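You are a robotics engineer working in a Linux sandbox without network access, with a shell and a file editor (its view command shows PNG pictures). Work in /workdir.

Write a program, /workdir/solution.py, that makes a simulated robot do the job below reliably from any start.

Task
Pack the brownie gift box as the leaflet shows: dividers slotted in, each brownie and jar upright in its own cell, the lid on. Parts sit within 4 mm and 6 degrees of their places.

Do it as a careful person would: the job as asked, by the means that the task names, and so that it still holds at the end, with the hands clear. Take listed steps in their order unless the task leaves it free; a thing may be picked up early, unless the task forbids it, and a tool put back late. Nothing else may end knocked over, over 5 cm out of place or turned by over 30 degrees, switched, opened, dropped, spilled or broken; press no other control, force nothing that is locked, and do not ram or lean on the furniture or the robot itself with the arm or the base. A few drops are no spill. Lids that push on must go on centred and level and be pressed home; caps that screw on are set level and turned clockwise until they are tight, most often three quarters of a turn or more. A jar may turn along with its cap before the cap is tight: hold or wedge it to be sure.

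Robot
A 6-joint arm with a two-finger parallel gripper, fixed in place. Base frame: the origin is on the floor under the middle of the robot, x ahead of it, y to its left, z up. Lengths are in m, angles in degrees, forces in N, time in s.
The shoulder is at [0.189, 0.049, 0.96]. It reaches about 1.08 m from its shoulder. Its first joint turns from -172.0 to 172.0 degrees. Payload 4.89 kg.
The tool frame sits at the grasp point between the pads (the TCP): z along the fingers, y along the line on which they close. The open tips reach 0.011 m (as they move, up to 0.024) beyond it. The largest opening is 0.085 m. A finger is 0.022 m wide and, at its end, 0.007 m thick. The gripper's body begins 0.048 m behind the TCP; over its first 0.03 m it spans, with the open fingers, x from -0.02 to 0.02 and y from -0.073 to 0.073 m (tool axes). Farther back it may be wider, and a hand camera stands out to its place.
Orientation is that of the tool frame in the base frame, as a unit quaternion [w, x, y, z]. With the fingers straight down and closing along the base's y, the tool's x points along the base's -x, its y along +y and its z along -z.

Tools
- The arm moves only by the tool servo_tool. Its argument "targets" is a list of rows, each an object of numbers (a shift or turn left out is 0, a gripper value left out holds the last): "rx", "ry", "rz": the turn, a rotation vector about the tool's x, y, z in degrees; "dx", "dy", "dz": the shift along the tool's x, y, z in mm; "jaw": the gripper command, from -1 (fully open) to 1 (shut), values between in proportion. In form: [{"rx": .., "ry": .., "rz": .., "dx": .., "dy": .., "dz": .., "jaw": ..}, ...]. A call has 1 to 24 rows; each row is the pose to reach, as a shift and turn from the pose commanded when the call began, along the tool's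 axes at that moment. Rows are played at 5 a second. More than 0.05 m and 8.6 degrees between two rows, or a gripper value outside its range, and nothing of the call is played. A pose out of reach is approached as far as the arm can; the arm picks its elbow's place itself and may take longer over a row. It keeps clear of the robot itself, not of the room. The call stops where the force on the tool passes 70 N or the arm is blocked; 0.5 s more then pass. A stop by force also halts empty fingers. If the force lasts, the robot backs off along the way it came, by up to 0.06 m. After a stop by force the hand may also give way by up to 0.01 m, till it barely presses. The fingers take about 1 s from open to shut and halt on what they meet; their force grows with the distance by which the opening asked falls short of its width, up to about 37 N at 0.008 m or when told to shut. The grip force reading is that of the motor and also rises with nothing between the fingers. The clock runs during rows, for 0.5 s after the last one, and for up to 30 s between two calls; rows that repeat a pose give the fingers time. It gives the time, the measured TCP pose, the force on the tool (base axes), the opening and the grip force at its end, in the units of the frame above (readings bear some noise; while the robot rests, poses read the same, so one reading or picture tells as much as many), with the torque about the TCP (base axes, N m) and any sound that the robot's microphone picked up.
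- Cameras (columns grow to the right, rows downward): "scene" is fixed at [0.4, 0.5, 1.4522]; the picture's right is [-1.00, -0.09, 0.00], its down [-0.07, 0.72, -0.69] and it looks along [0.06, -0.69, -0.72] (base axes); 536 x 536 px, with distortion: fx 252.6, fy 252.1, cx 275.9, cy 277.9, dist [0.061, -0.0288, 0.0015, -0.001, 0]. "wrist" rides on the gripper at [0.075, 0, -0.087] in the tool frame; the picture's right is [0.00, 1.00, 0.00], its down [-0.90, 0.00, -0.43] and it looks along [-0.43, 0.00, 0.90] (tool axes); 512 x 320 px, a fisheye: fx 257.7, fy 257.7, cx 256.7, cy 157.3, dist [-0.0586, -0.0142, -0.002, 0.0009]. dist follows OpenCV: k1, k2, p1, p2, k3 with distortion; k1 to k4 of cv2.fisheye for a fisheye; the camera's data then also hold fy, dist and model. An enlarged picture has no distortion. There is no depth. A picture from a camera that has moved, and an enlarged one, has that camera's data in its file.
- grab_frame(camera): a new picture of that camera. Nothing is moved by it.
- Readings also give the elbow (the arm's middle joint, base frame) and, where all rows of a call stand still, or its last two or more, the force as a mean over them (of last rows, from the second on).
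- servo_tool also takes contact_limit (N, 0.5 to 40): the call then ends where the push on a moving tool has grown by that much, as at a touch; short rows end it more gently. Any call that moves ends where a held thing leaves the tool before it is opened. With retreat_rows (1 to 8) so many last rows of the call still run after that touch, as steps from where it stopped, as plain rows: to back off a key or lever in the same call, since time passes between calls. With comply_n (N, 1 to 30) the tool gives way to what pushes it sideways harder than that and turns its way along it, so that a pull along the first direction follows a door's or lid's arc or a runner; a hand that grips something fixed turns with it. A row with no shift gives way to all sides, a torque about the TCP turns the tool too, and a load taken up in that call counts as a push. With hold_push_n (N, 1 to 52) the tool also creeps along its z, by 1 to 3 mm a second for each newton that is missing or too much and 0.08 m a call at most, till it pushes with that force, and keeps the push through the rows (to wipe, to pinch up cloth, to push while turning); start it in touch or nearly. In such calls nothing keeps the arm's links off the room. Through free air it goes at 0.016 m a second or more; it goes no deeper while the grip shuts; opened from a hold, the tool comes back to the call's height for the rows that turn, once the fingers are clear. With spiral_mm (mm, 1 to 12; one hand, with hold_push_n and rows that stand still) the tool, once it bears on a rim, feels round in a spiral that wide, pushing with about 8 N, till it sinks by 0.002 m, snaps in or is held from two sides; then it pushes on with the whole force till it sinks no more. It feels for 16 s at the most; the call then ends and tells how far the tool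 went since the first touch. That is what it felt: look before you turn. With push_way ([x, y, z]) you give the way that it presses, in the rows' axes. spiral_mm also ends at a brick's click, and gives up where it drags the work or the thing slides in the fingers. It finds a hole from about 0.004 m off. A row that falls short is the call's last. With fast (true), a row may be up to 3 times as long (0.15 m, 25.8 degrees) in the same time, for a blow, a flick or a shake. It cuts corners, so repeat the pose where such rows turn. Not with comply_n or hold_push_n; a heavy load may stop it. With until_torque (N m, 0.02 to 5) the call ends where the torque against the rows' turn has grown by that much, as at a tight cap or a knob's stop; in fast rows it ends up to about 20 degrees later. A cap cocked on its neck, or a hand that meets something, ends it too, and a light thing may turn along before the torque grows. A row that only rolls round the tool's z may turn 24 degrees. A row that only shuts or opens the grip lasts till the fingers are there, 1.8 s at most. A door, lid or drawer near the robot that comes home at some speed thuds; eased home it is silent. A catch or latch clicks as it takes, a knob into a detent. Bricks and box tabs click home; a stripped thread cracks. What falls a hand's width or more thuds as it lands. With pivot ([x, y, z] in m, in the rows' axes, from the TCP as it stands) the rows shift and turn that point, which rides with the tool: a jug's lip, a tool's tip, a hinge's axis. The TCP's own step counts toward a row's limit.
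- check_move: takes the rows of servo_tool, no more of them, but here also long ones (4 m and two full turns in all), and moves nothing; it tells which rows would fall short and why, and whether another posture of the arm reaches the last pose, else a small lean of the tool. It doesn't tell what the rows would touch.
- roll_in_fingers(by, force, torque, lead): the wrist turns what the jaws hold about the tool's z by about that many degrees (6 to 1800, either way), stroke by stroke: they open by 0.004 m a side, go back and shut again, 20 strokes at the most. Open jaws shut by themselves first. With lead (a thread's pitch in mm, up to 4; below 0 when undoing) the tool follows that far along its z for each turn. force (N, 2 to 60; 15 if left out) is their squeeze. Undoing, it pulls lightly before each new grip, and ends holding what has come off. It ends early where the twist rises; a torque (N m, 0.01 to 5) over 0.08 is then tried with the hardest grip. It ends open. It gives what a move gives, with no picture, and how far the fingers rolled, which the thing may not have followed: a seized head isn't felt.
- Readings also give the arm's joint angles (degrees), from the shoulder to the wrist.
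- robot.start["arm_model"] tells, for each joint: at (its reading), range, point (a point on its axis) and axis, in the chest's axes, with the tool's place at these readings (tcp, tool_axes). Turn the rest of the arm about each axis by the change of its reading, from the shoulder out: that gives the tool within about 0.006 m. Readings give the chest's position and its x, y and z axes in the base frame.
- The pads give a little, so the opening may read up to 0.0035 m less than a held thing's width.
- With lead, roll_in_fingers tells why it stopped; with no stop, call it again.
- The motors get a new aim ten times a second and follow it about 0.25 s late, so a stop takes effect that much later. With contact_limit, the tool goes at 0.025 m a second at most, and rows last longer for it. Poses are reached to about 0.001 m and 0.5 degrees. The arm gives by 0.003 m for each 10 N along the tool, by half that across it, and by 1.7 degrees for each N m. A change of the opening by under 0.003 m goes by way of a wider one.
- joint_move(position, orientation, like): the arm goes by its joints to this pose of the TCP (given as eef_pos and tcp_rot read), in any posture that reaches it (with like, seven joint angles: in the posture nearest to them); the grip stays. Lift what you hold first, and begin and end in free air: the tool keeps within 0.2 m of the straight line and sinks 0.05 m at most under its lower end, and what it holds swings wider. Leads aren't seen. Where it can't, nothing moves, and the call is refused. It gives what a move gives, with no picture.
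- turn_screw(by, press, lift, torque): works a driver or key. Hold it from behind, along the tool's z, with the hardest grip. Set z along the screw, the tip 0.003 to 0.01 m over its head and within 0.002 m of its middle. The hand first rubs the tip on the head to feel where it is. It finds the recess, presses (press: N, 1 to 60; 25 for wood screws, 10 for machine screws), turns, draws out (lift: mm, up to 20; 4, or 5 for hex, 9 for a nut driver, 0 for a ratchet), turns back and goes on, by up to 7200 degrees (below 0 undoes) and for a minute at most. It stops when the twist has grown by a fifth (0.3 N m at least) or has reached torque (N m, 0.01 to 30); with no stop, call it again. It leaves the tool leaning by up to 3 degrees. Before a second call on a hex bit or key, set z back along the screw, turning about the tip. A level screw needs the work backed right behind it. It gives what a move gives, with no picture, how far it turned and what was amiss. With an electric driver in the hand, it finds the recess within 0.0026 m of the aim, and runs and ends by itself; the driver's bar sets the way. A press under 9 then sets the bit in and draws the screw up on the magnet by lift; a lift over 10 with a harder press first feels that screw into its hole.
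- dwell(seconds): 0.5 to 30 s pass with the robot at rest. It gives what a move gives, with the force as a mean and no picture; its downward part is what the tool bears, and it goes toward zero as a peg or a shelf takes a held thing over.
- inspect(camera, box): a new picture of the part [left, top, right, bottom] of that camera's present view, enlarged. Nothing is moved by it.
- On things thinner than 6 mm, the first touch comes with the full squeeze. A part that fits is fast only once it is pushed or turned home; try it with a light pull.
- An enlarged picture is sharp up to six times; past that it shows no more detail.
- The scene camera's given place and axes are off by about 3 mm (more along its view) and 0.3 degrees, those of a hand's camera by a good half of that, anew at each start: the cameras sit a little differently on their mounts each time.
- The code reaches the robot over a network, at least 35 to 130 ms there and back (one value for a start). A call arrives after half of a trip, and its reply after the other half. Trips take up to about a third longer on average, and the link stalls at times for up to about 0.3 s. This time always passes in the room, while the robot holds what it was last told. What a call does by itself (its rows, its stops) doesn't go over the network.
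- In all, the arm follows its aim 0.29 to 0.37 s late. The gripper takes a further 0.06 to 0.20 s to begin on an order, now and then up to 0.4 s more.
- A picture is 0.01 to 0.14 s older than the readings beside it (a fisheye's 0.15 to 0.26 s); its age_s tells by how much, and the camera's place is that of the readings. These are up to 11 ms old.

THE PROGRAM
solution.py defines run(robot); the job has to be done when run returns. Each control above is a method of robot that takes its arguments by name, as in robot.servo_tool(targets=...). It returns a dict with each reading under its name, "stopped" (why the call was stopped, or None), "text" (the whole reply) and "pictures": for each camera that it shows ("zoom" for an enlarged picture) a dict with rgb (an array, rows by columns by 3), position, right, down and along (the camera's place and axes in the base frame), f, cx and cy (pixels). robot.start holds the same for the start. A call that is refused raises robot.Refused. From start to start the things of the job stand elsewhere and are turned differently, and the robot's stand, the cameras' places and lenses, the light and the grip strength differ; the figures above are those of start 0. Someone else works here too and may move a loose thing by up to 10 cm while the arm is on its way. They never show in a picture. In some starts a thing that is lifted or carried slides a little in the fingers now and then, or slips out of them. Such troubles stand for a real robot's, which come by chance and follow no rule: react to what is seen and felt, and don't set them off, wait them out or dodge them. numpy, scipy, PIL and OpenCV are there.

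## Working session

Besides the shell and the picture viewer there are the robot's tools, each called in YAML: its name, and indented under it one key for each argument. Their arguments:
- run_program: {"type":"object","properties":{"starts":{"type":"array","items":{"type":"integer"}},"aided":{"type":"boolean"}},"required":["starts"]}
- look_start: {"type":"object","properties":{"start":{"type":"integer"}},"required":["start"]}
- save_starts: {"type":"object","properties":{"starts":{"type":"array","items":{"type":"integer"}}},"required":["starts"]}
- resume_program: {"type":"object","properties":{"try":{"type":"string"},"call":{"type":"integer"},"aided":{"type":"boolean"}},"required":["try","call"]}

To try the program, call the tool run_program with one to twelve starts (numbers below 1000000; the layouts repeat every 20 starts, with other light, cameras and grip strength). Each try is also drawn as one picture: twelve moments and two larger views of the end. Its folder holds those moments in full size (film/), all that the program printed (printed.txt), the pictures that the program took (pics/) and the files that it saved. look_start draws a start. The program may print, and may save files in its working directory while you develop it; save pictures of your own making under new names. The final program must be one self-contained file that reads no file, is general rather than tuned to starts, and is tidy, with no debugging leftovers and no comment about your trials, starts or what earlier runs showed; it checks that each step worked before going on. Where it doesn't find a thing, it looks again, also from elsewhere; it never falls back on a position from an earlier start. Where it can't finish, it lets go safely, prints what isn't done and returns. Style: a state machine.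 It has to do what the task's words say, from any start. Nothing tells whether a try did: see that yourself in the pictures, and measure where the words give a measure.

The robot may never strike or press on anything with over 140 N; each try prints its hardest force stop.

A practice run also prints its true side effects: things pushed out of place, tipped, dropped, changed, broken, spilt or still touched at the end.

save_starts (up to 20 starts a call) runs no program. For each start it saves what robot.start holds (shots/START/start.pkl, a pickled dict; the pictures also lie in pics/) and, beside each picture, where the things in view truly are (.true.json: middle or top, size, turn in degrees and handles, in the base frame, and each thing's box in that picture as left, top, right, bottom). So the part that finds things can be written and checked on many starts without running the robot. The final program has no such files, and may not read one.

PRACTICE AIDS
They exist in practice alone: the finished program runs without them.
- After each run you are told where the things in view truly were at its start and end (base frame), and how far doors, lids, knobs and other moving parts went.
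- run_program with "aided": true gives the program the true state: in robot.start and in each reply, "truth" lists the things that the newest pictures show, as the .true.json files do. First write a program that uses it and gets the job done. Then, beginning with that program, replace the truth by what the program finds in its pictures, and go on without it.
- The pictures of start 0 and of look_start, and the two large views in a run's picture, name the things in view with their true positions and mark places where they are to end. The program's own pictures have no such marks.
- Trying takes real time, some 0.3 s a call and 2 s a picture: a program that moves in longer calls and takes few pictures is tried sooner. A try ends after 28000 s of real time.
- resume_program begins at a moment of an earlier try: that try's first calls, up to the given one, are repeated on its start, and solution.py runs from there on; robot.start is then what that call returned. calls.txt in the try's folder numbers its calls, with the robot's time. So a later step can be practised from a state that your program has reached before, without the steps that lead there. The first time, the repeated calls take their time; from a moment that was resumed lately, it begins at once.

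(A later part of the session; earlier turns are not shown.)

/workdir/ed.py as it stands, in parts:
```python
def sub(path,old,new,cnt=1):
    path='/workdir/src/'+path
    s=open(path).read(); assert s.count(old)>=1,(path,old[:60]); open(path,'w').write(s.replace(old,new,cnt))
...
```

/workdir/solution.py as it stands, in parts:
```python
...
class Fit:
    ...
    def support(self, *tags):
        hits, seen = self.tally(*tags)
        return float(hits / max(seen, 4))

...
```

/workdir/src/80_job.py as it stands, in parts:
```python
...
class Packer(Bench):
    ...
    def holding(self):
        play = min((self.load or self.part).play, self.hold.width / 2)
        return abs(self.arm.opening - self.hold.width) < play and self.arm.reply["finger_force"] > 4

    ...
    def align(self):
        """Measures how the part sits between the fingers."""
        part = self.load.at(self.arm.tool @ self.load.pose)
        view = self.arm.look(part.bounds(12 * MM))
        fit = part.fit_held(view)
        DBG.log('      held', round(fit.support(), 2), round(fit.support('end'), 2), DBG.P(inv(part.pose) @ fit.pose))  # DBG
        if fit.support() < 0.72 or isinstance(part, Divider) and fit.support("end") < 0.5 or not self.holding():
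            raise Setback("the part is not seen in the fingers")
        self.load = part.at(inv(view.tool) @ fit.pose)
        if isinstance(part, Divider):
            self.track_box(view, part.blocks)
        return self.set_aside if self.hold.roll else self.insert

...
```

View /workdir/v/a.png

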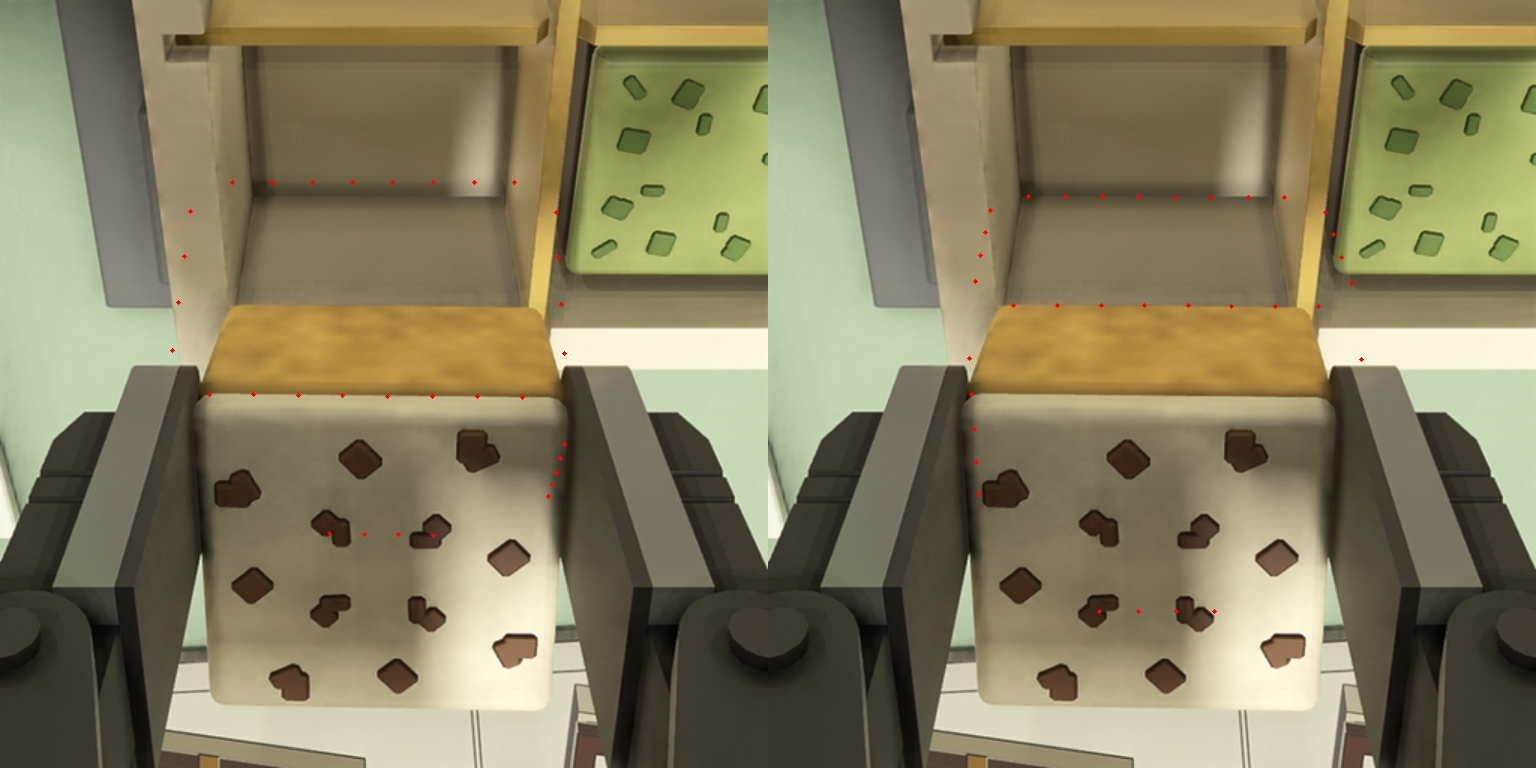

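```bash
cd /workdir; python - <<'E'
from ed import sub,between
sub('80_job.py','''        if fit.support() < 0.72 or isinstance(part, Divider) and fit.support("end") < 0.5 or not self.holding():
''','''        needed = 0.72 if isinstance(part, Sweet) and not part.round else 0.62  # a brownie has the clearest edges
        if fit.support() < needed or isinstance(part, Divider) and fit.support("end") < 0.5 or not self.holding():
''')
E
./final.sh; cp solution.py final_064.py; rm -rf src_064; cp -r src src_064; diff final_059.py solution.py | head -150
```

```text
0
0 long lines of 2220
366c366
<     """Match of a bright rectangular band (centre line at `half`) for each yaw and place."""
---
>     """For one yaw after the other, the match of a bright rectangular band (centre line at `half`) at each place."""
368d367
<     scores = []
376,377c375
<         scores.append(total)
<     return np.array(scores)
---
>         yield total
381,382c379,382
<     """The best places in a stack of score maps, as (score, pose)."""
<     best, found = scores.max(0), []
---
>     """The best places in a series of score maps, one for each yaw, as (score, pose)."""
>     best, best_yaw, found = np.full(chart.points.shape[:2], -9.0), 0, []
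>     for yaw, score in zip(yaws, scores):
>         best, best_yaw = np.maximum(score, best), np.where(score > best, yaw, best_yaw)
385,386c385
<         found.append((float(best[row, column]),
<                       chart.place(row, column, yaws[scores[:, row, column].argmax()])))
---
>         found.append((float(best[row, column]), chart.place(row, column, best_yaw[row, column])))
390d388
< 
1254,1259c1252,1254
<     scores = 0
<     for view in views:
<         image, valid = view.flatten(chart)
<         band = rectangle_scores(image.mean(2), valid, chart, (BOX_HALF + BOX_INNER) / 2, 9 * MM, 0.15, yaws)
<         scores = scores + np.maximum(band, 0)
<     return peaks(scores, chart, yaws, 0.1, count)
---
>     bands = [rectangle_scores(image.mean(2), valid, chart, (BOX_HALF + BOX_INNER) / 2, 9 * MM, 0.15, yaws)
>              for image, valid in (view.flatten(chart) for view in views)]
>     return peaks((np.maximum(band, 0).sum(0) for band in zip(*bands)), chart, yaws, 0.1, count)
1302c1297
<     score, place = peaks(np.array([along_lines(green, lines, yaw, chart) for yaw in yaws]), chart, yaws, 0.1, 1)[0]
---
>     (score, place), = peaks((along_lines(green, lines, yaw, chart) for yaw in yaws), chart, yaws, 0.1, 1)
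1329,1330c1324,1325
<     scores = np.array([along_lines(gold, lines, yaw, chart) for yaw in yaws]) / len(places)
<     (score, place), = peaks(scores - doubt, chart, yaws, 0.1, 1)
---
>     scores = (along_lines(gold, lines, yaw, chart) / len(places) - doubt for yaw in yaws)
>     (score, place), = peaks(scores, chart, yaws, 0.1, 1)
1355c1350
<         found += peaks(np.array([along_lines(share, lines, yaw, chart) for yaw in yaws]), chart, yaws, 0.1, 1)
---
>         found += peaks((along_lines(share, lines, yaw, chart) for yaw in yaws), chart, yaws, 0.1, 1)
1366c1361
<         found += peaks(np.max(bands, 0), chart, yaws, 0.1, 1)
---
>         found += peaks((np.max(band, 0) for band in zip(*bands)), chart, yaws, 0.1, 1)
1697c1692,1693
< RELEASE_GAP = 10 * MM
---
> RELEASE_GAP, PULL = 10 * MM, 80 * MM
> AWKWARD = 7  # the cost of a hold that is far from square
1794c1790,1791
<         if not plans or isinstance(candidates[0], Fallen) and len(self.room.misses) > 2:
---
>         cramped = type(candidates[0]) is Sweet and self.setbacks % 3 == 2 and all(plan[0] > AWKWARD for plan in plans)
>         if not plans or cramped or isinstance(candidates[0], Fallen) and len(self.room.misses) > 2:
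1797,1798c1794,1795
<             if isinstance(self.part, Fallen):
<                 return self.push_out
---
>             if cramped or isinstance(self.part, Fallen):
>                 return self.pull_out if cramped else self.push_out
1935c1932,1933
<         if fit.support() < 0.72 or isinstance(part, Divider) and fit.support("end") < 0.5 or not self.holding():
---
>         needed = 0.72 if isinstance(part, Sweet) and not part.round else 0.62  # a brownie has the clearest edges
>         if fit.support() < needed or isinstance(part, Divider) and fit.support("end") < 0.5 or not self.holding():
2136a2135,2160
> 
>     def pull_out(self):
>         """Draws a sweet out of a spot that is too tight for a hold, with the shut fingers pressing on its top."""
>         top, skin, blocks = self.part.pose[:3, 3], hand_skin(0), self.room.blocks(skip=["table"])
>         ways = [apply(turn(z=heading(self.table) + yaw), (-PULL, 0, 0)) for yaw in range(-90, 91, 15)]
>         ways = [way for way in ways if apply(inv(self.table), top + way)[0] > TABLE_SPAN[0][0] + 0.04] or ways[:1]
>         way = max(ways, key=lambda way: sum(min(block.distance(top + share * way) for block in blocks)
>                                             for share in (0.3, 0.6, 1)))
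>         pulls = []
>         for slant, yaw, spin in itertools.product(range(20, 61, 10), range(-40, 41, 10), range(0, 360, 15)):
>             tool = turn(z=heading(self.table) + yaw) @ turn(y=180 - slant) @ turn(z=spin) @ shift(z=-tip_reach(0))
>             tool = shift(*top - apply(tool, skin)[:, 2].min() * UP) @ tool
>             gap = min(self.room.clearance(shift(*offset) @ tool, skin) for offset in (0 * way, 15 * MM * UP, way))
>             pulls.append((min(gap, Room.ENOUGH), tool))
>         for gap, tool in sorted(pulls, key=lambda pull: -pull[0]):
>             if gap > MM and self.room.reachable(shift(*way) @ tool, tool):
>                 break
>         else:
>             raise Setback("there is no room for the fingers")
>         self.go(shift(*way + 15 * MM * UP) @ tool, 0.0)
>         self.move(shift(z=15 * MM) @ tool, step=15 * MM)
>         self.arm.move(shift(z=-3 * MM) @ tool, step=4 * MM, contact_limit=3)
>         self.arm.move(shift(*way) @ self.arm.aim, step=4 * MM, hold_push_n=4, push_way=(-tool[2, :3]).tolist())
>         self.rise()
>         self.last_seen, self.setbacks = shift(*way) @ self.last_seen, self.setbacks + 1
>         return self.search
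```

run_program:
  starts: [145,146,147,148,149,155,156,158,151,154]

```text
start 145: the program ran to its end; ended at 677 s after 567 calls; force stops 0; side effects: none; picture: runs/064_start145/film.png
truly, at the start (base frame, m): long gold divider middle [0.491, 0.219, 0.762], turned 4.0 degrees; long gold divider middle [0.493, 0.183, 0.762], turned 4.0 degrees; short gold divider middle [0.496, 0.147, 0.762], turned 4.0 degrees; short gold divider middle [0.499, 0.111, 0.762], turned 4.0 degrees; short gold divider middle [0.502, 0.076, 0.762], turned 4.0 degrees; toffee sauce jar middle [0.534, -0.497, 0.763], turned -89.0 degrees; toffee sauce jar middle [0.517, -0.378, 0.763], turned 58.0 degrees; toffee brownie middle [0.398, -0.382, 0.755], turned -39.0 degrees; toffee brownie middle [0.401, -0.276, 0.755], turned -98.0 degrees; toffee brownie middle [0.395, -0.205, 0.755], turned -66.0 degrees; toffee brownie middle [0.592, -0.576, 0.755], turned 97.0 degrees; pistachio brownie middle [0.509, -0.569, 0.755], turned 18.0 degrees; pistachio brownie middle [0.383, -0.472, 0.755], turned -24.0 degrees; raspberry brownie middle [0.703, -0.567, 0.755], turned -156.0 degrees; raspberry brownie middle [0.638, -0.479, 0.761], turned 76.0 degrees; blondie middle [0.84, -0.483, 0.755], turned 25.0 degrees
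truly, at the end (base frame, m): long gold divider middle [0.535, -0.139, 0.765], turned 90.0 degrees; long gold divider middle [0.585, -0.139, 0.765], turned 90.0 degrees; short gold divider middle [0.56, -0.139, 0.765], turned 0.0 degrees; short gold divider middle [0.559, -0.189, 0.765], turned 0.0 degrees; short gold divider middle [0.56, -0.089, 0.765], turned 0.0 degrees; toffee sauce jar middle [0.559, -0.165, 0.765], turned -92.0 degrees; toffee sauce jar middle [0.56, -0.114, 0.765], turned 56.0 degrees; toffee brownie middle [0.56, -0.064, 0.763], turned -90.0 degrees; toffee brownie middle [0.611, -0.114, 0.763], turned -89.0 degrees; toffee brownie middle [0.51, -0.162, 0.763], turned -89.0 degrees; toffee brownie middle [0.56, -0.215, 0.763], turned 90.0 degrees; pistachio brownie middle [0.509, -0.114, 0.763], turned 89.0 degrees; pistachio brownie middle [0.611, -0.165, 0.763], turned -1.0 degrees; raspberry brownie middle [0.51, -0.213, 0.763], turned 180.0 degrees; raspberry brownie middle [0.611, -0.066, 0.763], turned 86.0 degrees; blondie middle [0.512, -0.064, 0.763], turned -3.0 degrees
The box is packed and its lid is on.

start 146: the program ran to its end; ended at 657 s after 557 calls; force stops 0; side effects: none; picture: runs/064_start146/film.png
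truly, at the start (base frame, m): long gold divider middle [0.612, 0.129, 0.762], turned 1.0 degrees; long gold divider middle [0.613, 0.093, 0.762], turned 1.0 degrees; short gold divider middle [0.614, 0.057, 0.762], turned 1.0 degrees; short gold divider middle [0.615, 0.021, 0.762], turned 1.0 degrees; short gold divider middle [0.616, -0.015, 0.762], turned 1.0 degrees; toffee sauce jar middle [0.518, -0.169, 0.757], turned -98.0 degrees; toffee sauce jar middle [0.66, -0.572, 0.763], turned -79.0 degrees; toffee brownie middle [0.55, -0.586, 0.759], turned 17.0 degrees; toffee brownie middle [0.491, -0.232, 0.755], turned -19.0 degrees; toffee brownie middle [0.528, -0.335, 0.758], turned 96.0 degrees; toffee brownie middle [0.478, -0.526, 0.755], turned 93.0 degrees; pistachio brownie middle [0.489, -0.437, 0.755], turned 1.0 degrees; pistachio brownie middle [0.829, -0.54, 0.761], turned 93.0 degrees; raspberry brownie middle [0.655, -0.446, 0.761], turned 8.0 degrees; raspberry brownie middle [0.752, -0.338, 0.76], turned 140.0 degrees; blondie middle [0.888, -0.606, 0.755], turned -164.0 degrees
truly, at the end (base frame, m): long gold divider middle [0.636, -0.191, 0.765], turned 90.0 degrees; long gold divider middle [0.686, -0.191, 0.765], turned 90.0 degrees; short gold divider middle [0.662, -0.241, 0.765], turned 0.0 degrees; short gold divider middle [0.661, -0.141, 0.765], turned 0.0 degrees; toffee sauce jar middle [0.662, -0.166, 0.765], turned -94.0 degrees; toffee sauce jar middle [0.659, -0.217, 0.765], turned -78.0 degrees; toffee brownie middle [0.661, -0.266, 0.763], turned 0.0 degrees; toffee brownie middle [0.662, -0.117, 0.763], turned -89.0 degrees; toffee brownie middle [0.611, -0.215, 0.763], turned 88.0 degrees; toffee brownie middle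 [0.711, -0.166, 0.763], turned 88.0 degrees; pistachio brownie middle [0.711, -0.216, 0.763], turned 0.0 degrees; pistachio brownie middle [0.611, -0.165, 0.763], turned 92.0 degrees; raspberry brownie middle [0.712, -0.115, 0.763], turned 0.0 degrees; raspberry brownie middle [0.612, -0.267, 0.763], turned 179.0 degrees; blondie middle [0.612, -0.116, 0.763], turned -180.0 degrees; blondie middle [0.711, -0.265, 0.763], turned 2.0 degrees
The box is packed and its lid is on.

start 147: the program ran to its end; ended at 724 s after 623 calls; force stops 0; side effects: none; picture: runs/064_start147/film.png
truly, at the start (base frame, m): long gold divider middle [0.446, 0.215, 0.762], turned -2.0 degrees; long gold divider middle [0.444, 0.179, 0.762], turned -2.0 degrees; short gold divider middle [0.443, 0.143, 0.762], turned -2.0 degrees; short gold divider middle [0.442, 0.107, 0.762], turned -2.0 degrees; short gold divider middle [0.44, 0.071, 0.762], turned -2.0 degrees; toffee sauce jar middle [0.345, -0.179, 0.757], turned -33.0 degrees; toffee sauce jar middle [0.567, -0.243, 0.762], turned -67.0 degrees; toffee brownie middle [0.532, -0.503, 0.755], turned 18.0 degrees; toffee brownie middle [0.349, -0.497, 0.755], turned -169.0 degrees; toffee brownie middle [0.344, -0.256, 0.755], turned 13.0 degrees; toffee brownie middle [0.498, -0.395, 0.761], turned 143.0 degrees; pistachio brownie middle [0.505, -0.258, 0.761], turned 80.0 degrees; pistachio brownie middle [0.654, -0.522, 0.755], turned 70.0 degrees; raspberry brownie middle [0.648, -0.441, 0.761], turned 61.0 degrees; raspberry brownie middle [0.456, -0.471, 0.761], turned 28.0 degrees; blondie middle [0.368, -0.341, 0.759], turned 61.0 degrees
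truly, at the end (base frame, m): long gold divider middle [0.486, -0.089, 0.765], turned -90.0 degrees; long gold divider middle [0.536, -0.089, 0.765], turned -90.0 degrees; short gold divider middle [0.511, -0.089, 0.765], turned 0.0 degrees; short gold divider middle [0.511, -0.139, 0.765], turned 0.0 degrees; short gold divider middle [0.511, -0.039, 0.765], turned 0.0 degrees; toffee sauce jar middle [0.512, -0.064, 0.765], turned -34.0 degrees; toffee sauce jar middle [0.51, -0.115, 0.765], turned -69.0 degrees; toffee brownie middle [0.511, -0.015, 0.763], turned 0.0 degrees; toffee brownie middle [0.51, -0.165, 0.763], turned 180.0 degrees; toffee brownie middle [0.563, -0.064, 0.763], turned 2.0 degrees; toffee brownie middle [0.461, -0.115, 0.763], turned 180.0 degrees; pistachio brownie middle [0.561, -0.116, 0.763], turned 90.0 degrees; pistachio brownie middle [0.463, -0.064, 0.763], turned 0.0 degrees; raspberry brownie middle [0.46, -0.164, 0.763], turned 88.0 degrees; raspberry brownie middle [0.561, -0.015, 0.763], turned -1.0 degrees; blondie middle [0.462, -0.014, 0.763], turned 91.0 degrees
The box is packed and its lid is on.

start 148: the program ran to its end; ended at 811 s after 670 calls; force stops 0; side effects: none; picture: runs/064_start148/film.png
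truly, at the start (base frame, m): long gold divider middle [0.66, 0.21, 0.762], turned -25.0 degrees; long gold divider middle [0.645, 0.178, 0.762], turned -25.0 degrees; short gold divider middle [0.63, 0.145, 0.762], turned -25.0 degrees; short gold divider middle [0.615, 0.113, 0.762], turned -25.0 degrees; short gold divider middle [0.599, 0.08, 0.762], turned -25.0 degrees; toffee sauce jar middle [0.519, -0.519, 0.76], turned 1.0 degrees; toffee sauce jar middle [0.825, -0.531, 0.762], turned 71.0 degrees; toffee brownie middle [0.722, -0.355, 0.761], turned 177.0 degrees; toffee brownie middle [0.536, -0.22, 0.757], turned 7.0 degrees; toffee brownie middle [0.722, -0.453, 0.761], turned 48.0 degrees; toffee brownie middle [0.513, -0.3, 0.758], turned 26.0 degrees; pistachio brownie middle [0.804, -0.135, 0.755], turned -92.0 degrees; pistachio brownie middle [0.645, -0.568, 0.755], turned -105.0 degrees; raspberry brownie middle [0.82, -0.25, 0.755], turned 39.0 degrees; raspberry brownie middle [0.825, -0.362, 0.761], turned 85.0 degrees; blondie middle [0.753, -0.554, 0.758], turned 136.0 degrees
truly, at the end (base frame, m): long gold divider middle [0.636, -0.141, 0.765], turned -90.0 degrees; long gold divider middle [0.686, -0.141, 0.765], turned -90.0 degrees; short gold divider middle [0.661, -0.141, 0.765], turned 0.0 degrees; short gold divider middle [0.661, -0.191, 0.765], turned 0.0 degrees; short gold divider middle [0.661, -0.091, 0.765], turned 0.0 degrees; toffee sauce jar middle [0.659, -0.114, 0.765], turned 0.0 degrees; toffee sauce jar middle [0.66, -0.165, 0.765], turned 56.0 degrees; toffee brownie middle [0.71, -0.116, 0.763], turned -178.0 degrees; toffee brownie middle [0.611, -0.166, 0.763], turned 0.0 degrees; toffee brownie middle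 [0.662, -0.217, 0.763], turned 2.0 degrees; toffee brownie middle [0.66, -0.066, 0.763], turned 92.0 degrees; pistachio brownie middle [0.71, -0.166, 0.763], turned -90.0 degrees; pistachio brownie middle [0.611, -0.117, 0.763], turned -180.0 degrees; raspberry brownie middle [0.613, -0.217, 0.763], turned 2.0 degrees; raspberry brownie middle [0.71, -0.065, 0.763], turned 92.0 degrees; blondie middle [0.609, -0.068, 0.763], turned 91.0 degrees
The box is packed and its lid is on.

start 149: the program ran to its end; ended at 685 s after 594 calls; force stops 0; side effects: none; picture: runs/064_start149/film.png
truly, at the start (base frame, m): long gold divider middle [0.603, 0.23, 0.762], turned 14.0 degrees; long gold divider middle [0.612, 0.195, 0.762], turned 14.0 degrees; short gold divider middle [0.621, 0.16, 0.762], turned 14.0 degrees; short gold divider middle [0.63, 0.125, 0.762], turned 14.0 degrees; short gold divider middle [0.639, 0.09, 0.762], turned 14.0 degrees; toffee sauce jar middle [0.516, -0.206, 0.757], turned -175.0 degrees; toffee sauce jar middle [0.505, -0.065, 0.757], turned 130.0 degrees; toffee brownie middle [0.779, -0.26, 0.761], turned 43.0 degrees; toffee brownie middle [0.603, -0.368, 0.761], turned 48.0 degrees; toffee brownie middle [0.492, -0.496, 0.755], turned 13.0 degrees; toffee brownie middle [0.598, -0.515, 0.755], turned -103.0 degrees; pistachio brownie middle [0.827, -0.108, 0.755], turned 60.0 degrees; pistachio brownie middle [0.68, -0.52, 0.755], turned 73.0 degrees; raspberry brownie middle [0.49, -0.364, 0.755], turned -179.0 degrees; raspberry brownie middle [0.828, -0.186, 0.755], turned -2.0 degrees; blondie middle [0.827, -0.374, 0.761], turned 13.0 degrees
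truly, at the end (base frame, m): long gold divider middle [0.636, -0.089, 0.765], turned 90.0 degrees; long gold divider middle [0.686, -0.089, 0.765], turned 90.0 degrees; short gold divider middle [0.661, -0.089, 0.765], turned 0.0 degrees; short gold divider middle [0.661, -0.139, 0.765], turned 0.0 degrees; short gold divider middle [0.661, -0.039, 0.765], turned 0.0 degrees; toffee sauce jar middle [0.662, -0.062, 0.765], turned -169.0 degrees; toffee sauce jar middle [0.661, -0.114, 0.765], turned 124.0 degrees; toffee brownie middle [0.612, -0.115, 0.763], turned -1.0 degrees; toffee brownie middle [0.711, -0.065, 0.763], turned 90.0 degrees; toffee brownie middle [0.659, -0.014, 0.763], turned 1.0 degrees; toffee brownie middle [0.661, -0.165, 0.763], turned -88.0 degrees; pistachio brownie middle [0.711, -0.113, 0.763], turned 90.0 degrees; pistachio brownie middle [0.61, -0.065, 0.763], turned -179.0 degrees; raspberry brownie middle [0.711, -0.013, 0.763], turned -178.0 degrees; raspberry brownie middle [0.613, -0.165, 0.763], turned 0.0 degrees; blondie middle [0.711, -0.162, 0.763], turned 0.0 degrees
The box is packed and its lid is on.

start 155: the program ran to its end; ended at 765 s after 614 calls; force stops 0; side effects: none; picture: runs/064_start155/film.png
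truly, at the start (base frame, m): long gold divider middle [0.578, 0.253, 0.762], turned -6.0 degrees; long gold divider middle [0.575, 0.217, 0.762], turned -6.0 degrees; short gold divider middle [0.571, 0.182, 0.762], turned -6.0 degrees; short gold divider middle [0.568, 0.146, 0.762], turned -6.0 degrees; short gold divider middle [0.564, 0.11, 0.762], turned -6.0 degrees; toffee sauce jar middle [0.674, -0.354, 0.763], turned 112.0 degrees; toffee sauce jar middle [0.808, -0.16, 0.757], turned 52.0 degrees; toffee brownie middle [0.896, -0.509, 0.755], turned -40.0 degrees; toffee brownie middle [0.508, -0.036, 0.755], turned -4.0 degrees; toffee brownie middle [0.505, -0.25, 0.758], turned -21.0 degrees; toffee brownie middle [0.616, -0.512, 0.755], turned 134.0 degrees; pistachio brownie middle [0.649, -0.26, 0.761], turned -165.0 degrees; pistachio brownie middle [0.508, -0.499, 0.755], turned -129.0 degrees; raspberry brownie middle [0.718, -0.509, 0.755], turned 168.0 degrees; raspberry brownie middle [0.536, -0.118, 0.757], turned -169.0 degrees; blondie middle [0.793, -0.302, 0.761], turned 11.0 degrees
truly, at the end (base frame, m): long gold divider middle [0.636, -0.091, 0.765], turned -90.0 degrees; long gold divider middle [0.686, -0.091, 0.765], turned -90.0 degrees; short gold divider middle [0.661, -0.091, 0.765], turned 0.0 degrees; short gold divider middle [0.661, -0.141, 0.765], turned 0.0 degrees; short gold divider middle [0.662, -0.041, 0.765], turned 0.0 degrees; toffee sauce jar middle [0.66, -0.117, 0.765], turned 108.0 degrees; toffee sauce jar middle [0.662, -0.067, 0.765], turned 55.0 degrees; toffee brownie middle [0.907, -0.498, 0.755], turned -41.0 degrees; toffee brownie middle [0.712, -0.067, 0.763], turned -2.0 degrees; toffee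 brownie middle [0.612, -0.115, 0.763], turned -1.0 degrees; toffee brownie middle [0.661, -0.016, 0.763], turned 89.0 degrees; pistachio brownie middle [0.614, -0.269, 0.761], turned -169.0 degrees; pistachio brownie middle [0.501, -0.502, 0.755], turned -124.0 degrees; raspberry brownie middle [0.718, -0.511, 0.755], turned 171.0 degrees; raspberry brownie middle [0.536, -0.118, 0.757], turned -169.0 degrees; blondie middle [0.754, -0.32, 0.761], turned 7.0 degrees
Not done: toffee brownie, pistachio brownie, pistachio brownie, raspberry brownie, raspberry brownie, blondie, blondie, lid

start 156: the program ran to its end; ended at 693 s after 591 calls; force stops 0; side effects: none; picture: runs/064_start156/film.png
truly, at the start (base frame, m): long gold divider middle [0.625, 0.198, 0.762], turned 8.0 degrees; long gold divider middle [0.631, 0.162, 0.762], turned 8.0 degrees; short gold divider middle [0.636, 0.126, 0.762], turned 8.0 degrees; short gold divider middle [0.641, 0.091, 0.762], turned 8.0 degrees; short gold divider middle [0.646, 0.055, 0.762], turned 8.0 degrees; toffee sauce jar middle [0.884, -0.544, 0.757], turned 166.0 degrees; toffee sauce jar middle [0.491, -0.062, 0.757], turned -75.0 degrees; toffee brownie middle [0.598, -0.429, 0.761], turned -53.0 degrees; toffee brownie middle [0.729, -0.36, 0.761], turned -158.0 degrees; toffee brownie middle [0.504, -0.154, 0.755], turned -178.0 degrees; toffee brownie middle [0.653, -0.301, 0.761], turned 46.0 degrees; pistachio brownie middle [0.508, -0.225, 0.755], turned 116.0 degrees; pistachio brownie middle [0.786, -0.56, 0.755], turned 94.0 degrees; raspberry brownie middle [0.796, -0.357, 0.761], turned -172.0 degrees; raspberry brownie middle [0.792, -0.451, 0.761], turned -149.0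 degrees; blondie middle [0.811, -0.251, 0.755], turned 81.0 degrees
truly, at the end (base frame, m): long gold divider middle [0.635, -0.14, 0.765], turned 90.0 degrees; long gold divider middle [0.685, -0.139, 0.765], turned 90.0 degrees; short gold divider middle [0.66, -0.139, 0.765], turned 0.0 degrees; short gold divider middle [0.66, -0.189, 0.765], turned 0.0 degrees; short gold divider middle [0.66, -0.089, 0.765], turned 0.0 degrees; toffee sauce jar middle [0.661, -0.165, 0.765], turned -20.0 degrees; toffee sauce jar middle [0.661, -0.115, 0.765], turned -78.0 degrees; toffee brownie middle [0.611, -0.165, 0.763], turned -90.0 degrees; toffee brownie middle [0.711, -0.113, 0.763], turned -179.0 degrees; toffee brownie middle [0.661, -0.217, 0.763], turned -180.0 degrees; toffee brownie middle [0.661, -0.065, 0.763], turned 2.0 degrees; pistachio brownie middle [0.71, -0.164, 0.763], turned 92.0 degrees; pistachio brownie middle [0.611, -0.115, 0.763], turned 180.0 degrees; raspberry brownie middle [0.712, -0.065, 0.763], turned -178.0 degrees; raspberry brownie middle [0.611, -0.214, 0.763], turned 180.0 degrees; blondie middle [0.71, -0.215, 0.763], turned 92.0 degrees
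The box is packed and its lid is on.

start 158: the program ran to its end; ended at 680 s after 568 calls; force stops 0; side effects: none; picture: runs/064_start158/film.png
truly, at the start (base frame, m): long gold divider middle [0.581, 0.279, 0.762], turned 34.0 degrees; long gold divider middle [0.601, 0.249, 0.762], turned 34.0 degrees; short gold divider middle [0.622, 0.22, 0.762], turned 34.0 degrees; short gold divider middle [0.642, 0.19, 0.762], turned 34.0 degrees; short gold divider middle [0.662, 0.16, 0.762], turned 34.0 degrees; toffee sauce jar middle [0.486, -0.247, 0.757], turned 48.0 degrees; toffee sauce jar middle [0.643, -0.219, 0.763], turned -95.0 degrees; toffee brownie middle [0.57, -0.458, 0.755], turned 172.0 degrees; toffee brownie middle [0.5, 0.044, 0.755], turned 129.0 degrees; toffee brownie middle [0.5, -0.469, 0.755], turned -61.0 degrees; toffee brownie middle [0.83, -0.347, 0.761], turned 41.0 degrees; pistachio brownie middle [0.753, -0.284, 0.761], turned 89.0 degrees; pistachio brownie middle [0.529, -0.359, 0.76], turned 90.0 degrees; raspberry brownie middle [0.571, -0.268, 0.761], turned 93.0 degrees; raspberry brownie middle [0.501, -0.107, 0.755], turned -145.0 degrees; blondie middle [0.89, -0.43, 0.755], turned 58.0 degrees
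truly, at the end (base frame, m): long gold divider middle [0.636, -0.04, 0.765], turned 90.0 degrees; long gold divider middle [0.686, -0.04, 0.765], turned 90.0 degrees; short gold divider middle [0.661, -0.039, 0.765], turned 0.0 degrees; short gold divider middle [0.66, -0.089, 0.765], turned 0.0 degrees; short gold divider middle [0.661, 0.01, 0.765], turned 0.0 degrees; toffee sauce jar middle [0.661, -0.016, 0.765], turned 48.0 degrees; toffee sauce jar middle [0.66, -0.064, 0.765], turned -96.0 degrees; toffee brownie middle [0.662, 0.035, 0.763], turned -180.0 degrees; toffee brownie middle [0.71, -0.015, 0.763], turned 90.0 degrees; toffee brownie middle [0.66, -0.112, 0.763], turned -92.0 degrees; toffee brownie middle [0.611, -0.062, 0.763], turned -1.0 degrees; pistachio brownie middle [0.711, -0.065, 0.763], turned 87.0 degrees; pistachio brownie middle [0.611, -0.014, 0.763], turned 90.0 degrees; raspberry brownie middle [0.711, 0.035, 0.763], turned 86.0 degrees; raspberry brownie middle [0.61, -0.113, 0.763], turned -178.0 degrees; blondie middle [0.611, 0.038, 0.763], turned 88.0 degrees
The box is packed and its lid is on.

start 151: the program ran to its end; ended at 761 s after 591 calls; force stops 0; side effects: none; picture: runs/064_start151/film.png
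truly, at the start (base frame, m): long gold divider middle [0.557, 0.146, 0.762], turned -6.0 degrees; long gold divider middle [0.553, 0.111, 0.762], turned -6.0 degrees; short gold divider middle [0.549, 0.075, 0.762], turned -6.0 degrees; short gold divider middle [0.545, 0.039, 0.762], turned -6.0 degrees; short gold divider middle [0.541, 0.003, 0.762], turned -6.0 degrees; toffee sauce jar middle [0.738, -0.207, 0.757], turned -159.0 degrees; toffee sauce jar middle [0.746, -0.619, 0.757], turned 89.0 degrees; toffee brownie middle [0.586, -0.337, 0.76], turned -10.0 degrees; toffee brownie middle [0.52, -0.443, 0.761], turned 96.0 degrees; toffee brownie middle [0.437, -0.474, 0.755], turned 95.0 degrees; toffee brownie middle [0.483, -0.241, 0.757], turned -59.0 degrees; pistachio brownie middle [0.538, -0.581, 0.76], turned 74.0 degrees; pistachio brownie middle [0.741, -0.397, 0.761], turned -14.0 degrees; raspberry brownie middle [0.629, -0.617, 0.755], turned 80.0 degrees; raspberry brownie middle [0.603, -0.557, 0.761], turned 5.0 degrees; blondie middle [0.879, -0.546, 0.755], turned -171.0 degrees
truly, at the end (base frame, m): long gold divider middle [0.586, -0.19, 0.765], turned -90.0 degrees; long gold divider middle [0.636, -0.19, 0.765], turned -90.0 degrees; short gold divider middle [0.611, -0.19, 0.765], turned 0.0 degrees; short gold divider middle [0.61, -0.24, 0.765], turned 0.0 degrees; short gold divider middle [0.611, -0.14, 0.765], turned 0.0 degrees; toffee sauce jar middle [0.61, -0.164, 0.765], turned -156.0 degrees; toffee sauce jar middle [0.61, -0.214, 0.765], turned 94.0 degrees; toffee brownie middle [0.612, -0.266, 0.763], turned 0.0 degrees; toffee brownie middle [0.56, -0.215, 0.763], turned 90.0 degrees; toffee brownie middle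 [0.661, -0.165, 0.763], turned 90.0 degrees; toffee brownie middle [0.611, -0.115, 0.763], turned 0.0 degrees; pistachio brownie middle [0.561, -0.165, 0.763], turned -1.0 degrees; pistachio brownie middle [0.661, -0.215, 0.763], turned -2.0 degrees; raspberry brownie middle [0.559, -0.265, 0.763], turned 92.0 degrees; raspberry brownie middle [0.661, -0.115, 0.763], turned 0.0 degrees; blondie middle [0.561, -0.116, 0.763], turned 180.0 degrees
The box is packed and its lid is on.

start 154: the program ran to its end; ended at 684 s after 608 calls; force stops 0; side effects: none; picture: runs/064_start154/film.png
truly, at the start (base frame, m): long gold divider middle [0.478, 0.176, 0.762], turned 3.0 degrees; long gold divider middle [0.48, 0.141, 0.762], turned 3.0 degrees; short gold divider middle [0.482, 0.105, 0.762], turned 3.0 degrees; short gold divider middle [0.484, 0.069, 0.762], turned 3.0 degrees; short gold divider middle [0.486, 0.033, 0.762], turned 3.0 degrees; toffee sauce jar middle [0.417, -0.242, 0.757], turned -34.0 degrees; toffee sauce jar middle [0.653, -0.486, 0.763], turned -176.0 degrees; toffee brownie middle [0.393, -0.327, 0.755], turned -21.0 degrees; toffee brownie middle [0.404, -0.169, 0.755], turned -155.0 degrees; toffee brownie middle [0.586, -0.53, 0.76], turned 9.0 degrees; toffee brownie middle [0.789, -0.552, 0.755], turned 128.0 degrees; pistachio brownie middle [0.554, -0.412, 0.761], turned 11.0 degrees; pistachio brownie middle [0.634, -0.293, 0.76], turned 14.0 degrees; raspberry brownie middle [0.708, -0.374, 0.761], turned 50.0 degrees; raspberry brownie middle [0.745, -0.083, 0.755], turned 162.0 degrees; blondie middle [0.719, -0.164, 0.755], turned 147.0 degrees
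truly, at the end (base frame, m): long gold divider middle [0.535, -0.141, 0.765], turned 90.0 degrees; long gold divider middle [0.585, -0.141, 0.765], turned 90.0 degrees; short gold divider middle [0.56, -0.141, 0.765], turned 0.0 degrees; short gold divider middle [0.559, -0.19, 0.765], turned 0.0 degrees; short gold divider middle [0.561, -0.091, 0.765], turned 0.0 degrees; toffee sauce jar middle [0.56, -0.116, 0.765], turned -35.0 degrees; toffee sauce jar middle [0.561, -0.167, 0.765], turned -176.0 degrees; toffee brownie middle [0.61, -0.116, 0.763], turned -1.0 degrees; toffee brownie middle [0.511, -0.165, 0.763], turned 177.0 degrees; toffee brownie middle [0.562, -0.065, 0.763], turned 1.0 degrees; toffee brownie middle [0.559, -0.216, 0.763], turned 86.0 degrees; pistachio brownie middle [0.609, -0.166, 0.763], turned 1.0 degrees; pistachio brownie middle [0.51, -0.113, 0.763], turned 89.0 degrees; raspberry brownie middle [0.509, -0.216, 0.763], turned 89.0 degrees; raspberry brownie middle [0.611, -0.066, 0.763], turned 179.0 degrees; blondie middle [0.608, -0.217, 0.763], turned 177.0 degrees
The box is packed and its lid is on.
```

```bash
cd /workdir; grep -v check_move runs/064_start155/calls.txt | awk '$2>395' | awk '{printf "%s:%s:%s ", $1,$2,substr($4,1,4)} END{print ""}' | fold -w 200; ls runs/064_start155/pics | tail -45 | tr '\n' ' '
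```

```text
325:396.1:serv 326:397.8:serv 327:399.5:serv 328:401.8:serv 331:404.6:serv 332:404.7:insp 337:409.9:serv 338:409.9:insp 344:416.4:serv 345:417.4:serv 346:419.5:serv 347:421.4:serv 348:423.3:serv 350:4
27.3:serv 351:427.3:insp 352:429.1:serv 353:431.4:serv 354:434.1:serv 355:436.4:serv 356:436.4:insp 357:438.1:serv 358:439.0:serv 361:441.8:serv 362:441.8:insp 363:441.9:insp 366:446.2:serv 367:446.2:
insp 368:448.1:serv 371:451.7:serv 372:451.7:insp 373:454.1:serv 376:455.5:serv 377:455.5:insp 382:464.2:serv 383:466.1:serv 384:468.8:serv 385:471.3:serv 386:477.7:serv 387:480.0:serv 395:485.7:serv 
396:485.8:insp 399:488.6:serv 400:488.6:insp 403:492.9:serv 404:493.0:insp 407:498.3:serv 408:498.4:insp 411:502.6:serv 412:502.6:insp 415:508.1:serv 416:508.1:insp 419:512.7:serv 420:512.7:insp 423:5
20.0:serv 424:520.0:insp 427:521.8:serv 428:521.8:insp 429:532.2:serv 432:534.2:serv 433:534.2:insp 434:536.5:serv 437:537.9:serv 438:537.9:insp 443:546.9:serv 444:548.8:serv 445:551.5:serv 446:553.9:
serv 447:560.2:serv 448:562.5:serv 459:568.7:serv 460:570.0:serv 461:570.0:insp 464:574.9:serv 465:574.9:insp 466:578.1:serv 469:581.9:serv 470:581.9:insp 473:584.8:serv 474:584.9:insp 477:589.1:serv 
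478:589.2:insp 481:594.4:serv 482:594.5:insp 485:599.2:serv 486:599.2:insp 489:604.8:serv 490:604.9:insp 493:609.1:serv 494:609.2:insp 497:616.1:serv 498:616.1:insp 501:617.9:serv 502:617.9:insp 503:6
27.1:serv 506:629.1:serv 507:629.1:insp 514:637.8:serv 515:639.7:serv 516:642.4:serv 517:644.9:serv 518:646.2:serv 519:648.3:serv 529:654.4:serv 530:654.4:insp 533:658.2:serv 534:658.2:insp 537:662.3:
serv 538:662.3:insp 541:667.1:serv 542:667.2:insp 545:671.3:serv 546:671.4:insp 549:676.5:serv 550:676.5:insp 553:680.1:serv 554:680.1:insp 558:686.8:serv 559:686.9:insp 560:689.5:serv 563:691.5:serv 
564:691.5:insp 565:694.3:serv 568:696.3:serv 569:696.3:insp 572:699.1:serv 573:699.1:insp 576:703.0:serv 577:703.0:insp 580:707.9:serv 581:707.9:insp 584:712.1:serv 585:712.1:insp 588:717.5:serv 589:7
17.6:insp 592:722.0:serv 593:722.0:insp 596:729.7:serv 597:729.8:insp 600:731.6:serv 601:731.6:insp 607:747.1:serv 608:748.6:serv 609:751.3:serv 610:753.6:serv 611:759.1:serv 612:761.4:serv 613:763.7:
serv 614:765.0:serv 
533_zoom.png 537_zoom.json 537_zoom.png 541_zoom.json 541_zoom.png 545_zoom.json 545_zoom.png 551_zoom.json 551_zoom.png 574_zoom.json 574_zoom.png 578_zoom.json 578_zoom.png 583_zoom.json 583_zoom.png 587_zoom.json 587_zoom.png 591_zoom.json 591_zoom.png 595_zoom.json 595_zoom.png 599_zoom.json 599_zoom.png 604_zoom.json 604_zoom.png 609_zoom.json 609_zoom.png 614_zoom.json 614_zoom.png 619_zoom.json 619_zoom.png 623_zoom.json 623_zoom.png 627_zoom.json 627_zoom.png 631_zoom.json 631_zoom.png 635_zoom.json 635_zoom.png 639_zoom.json 639_zoom.png 643_zoom.json 643_zoom.png 647_zoom.json 647_zoom.png 
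```

View /workdir/runs/064_start155/film.png

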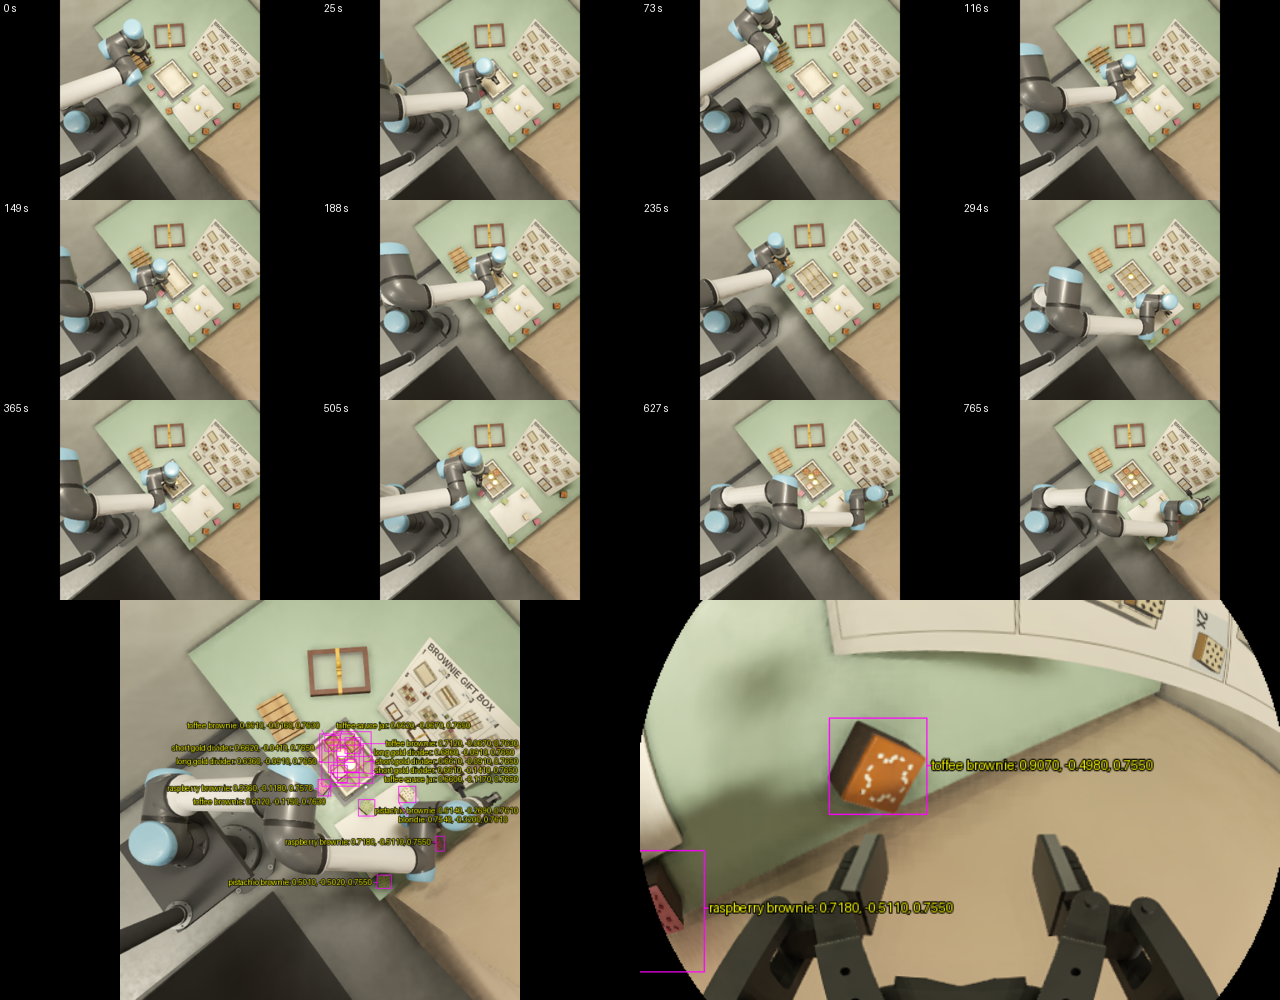

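```bash
cd /workdir && ls && cmp solution.py final_064.py && echo same && cat ends.py && cat /tmp/c.py && wc -l src/*
```

```text
__pycache__
build.sh
dev.py
ed.py
ends.py
final.sh
final_054.py
final_059.py
final_064.py
holds.py
lg.sh
lib0.py
lid.sh
lodge.sh
main_corner.py
main_div.py
main_drop.py
main_lid.py
main_lodge.py
main_probe.py
main_stage.py
main_survey.py
main_sw.py
main_tilt.py
main_tilt2.py
main_tw.py
mk.sh
mont.py
pics
rep.sh
runs
shots
solution.py
src
src_012
src_013
src_014
src_027
src_030
src_039
src_045
src_054
src_059
src_064
src_old1
st.sh
start0
t1.py
t_bl.py
t_bl2.py
t_box.py
t_c.py
t_c2.py
t_c3.py
t_c4.py
t_c5.py
t_c6.py
t_c7.py
t_cal.py
t_col.py
t_conf.py
t_conf2.py
t_core.py
t_corner.py
t_d.py
t_e.py
t_f.py
t_fa.py
t_fb.py
t_fit.py
t_g.py
t_go.py
t_h.py
t_i.py
t_i2.py
t_i3.py
t_j.py
t_j0.py
t_j2.py
t_k.py
t_k2.py
t_k3.py
t_l.py
t_l2.py
t_lg.py
t_lg2.py
t_lid.py
t_lid2.py
t_m.py
t_mast.py
t_mc.py
t_mc2.py
t_mc3.py
t_mem.py
t_pl.py
t_r.py
t_s.py
t_s2.py
t_sc.py
t_sc2.py
t_shape.py
t_st.py
t_sy.py
t_tp.py
t_z.py
truth.py
v
same
import sys,glob,os,re,cv2,numpy as np; from dev import sheet; from PIL import Image
ims=[]
num=lambda p:int(re.match(r'\d+',os.path.basename(p)).group())
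rd=lambda p,s:cv2.resize(np.array(Image.open(p).convert('RGB')),(s,s),interpolation=cv2.INTER_AREA)
for r in sorted(glob.glob(f'runs/{sys.argv[1]}*')):
    film=sorted(glob.glob(r+'/film/*.png'),key=num); pics=sorted(glob.glob(r+'/pics/*.png'),key=num)
    im=np.hstack([rd(film[0],270),rd(film[-1],270),rd(pics[-1],270)]).copy(); cv2.putText(im,r.split('start')[1],(5,22),0,.8,(255,0,0),2); ims.append(im)
sheet(ims,'v/a.png',2,1)
import sys; sys.path.insert(0,'/workdir')
from dev import *
run=sys.argv[1]; ims=[]
for n in sys.argv[2:]:
    p=glob.glob(f'runs/{run}/pics/{int(n):03d}_*.png')[0]
    im=cv2.resize(np.array(Image.open(p).convert('RGB')),(330,330),interpolation=cv2.INTER_AREA); cv2.putText(im,n,(5,22),0,.8,(255,0,0),2); ims.append(im)
sheet(ims,'v/a.png',5,1)
     6 src/00_head.txt
    77 src/05_dbg.py
   119 src/10_geom.py
    99 src/20_arm.py
   163 src/30_view.py
   189 src/40_fit.py
   128 src/50_motion.py
   124 src/55_room.py
   411 src/60_parts.py
   247 src/65_find.py
   222 src/70_bench.py
   547 src/80_job.py
  2332 total
```

```bash
cd /workdir && python ends.py 064; ls v | head
```

```text
a.png
all0.png
all1.png
b.png
divloc.pkl
held.pkl
lids.pkl
looks.pkl
looks_012_start21.pkl
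looks_012_start24.pkl
```

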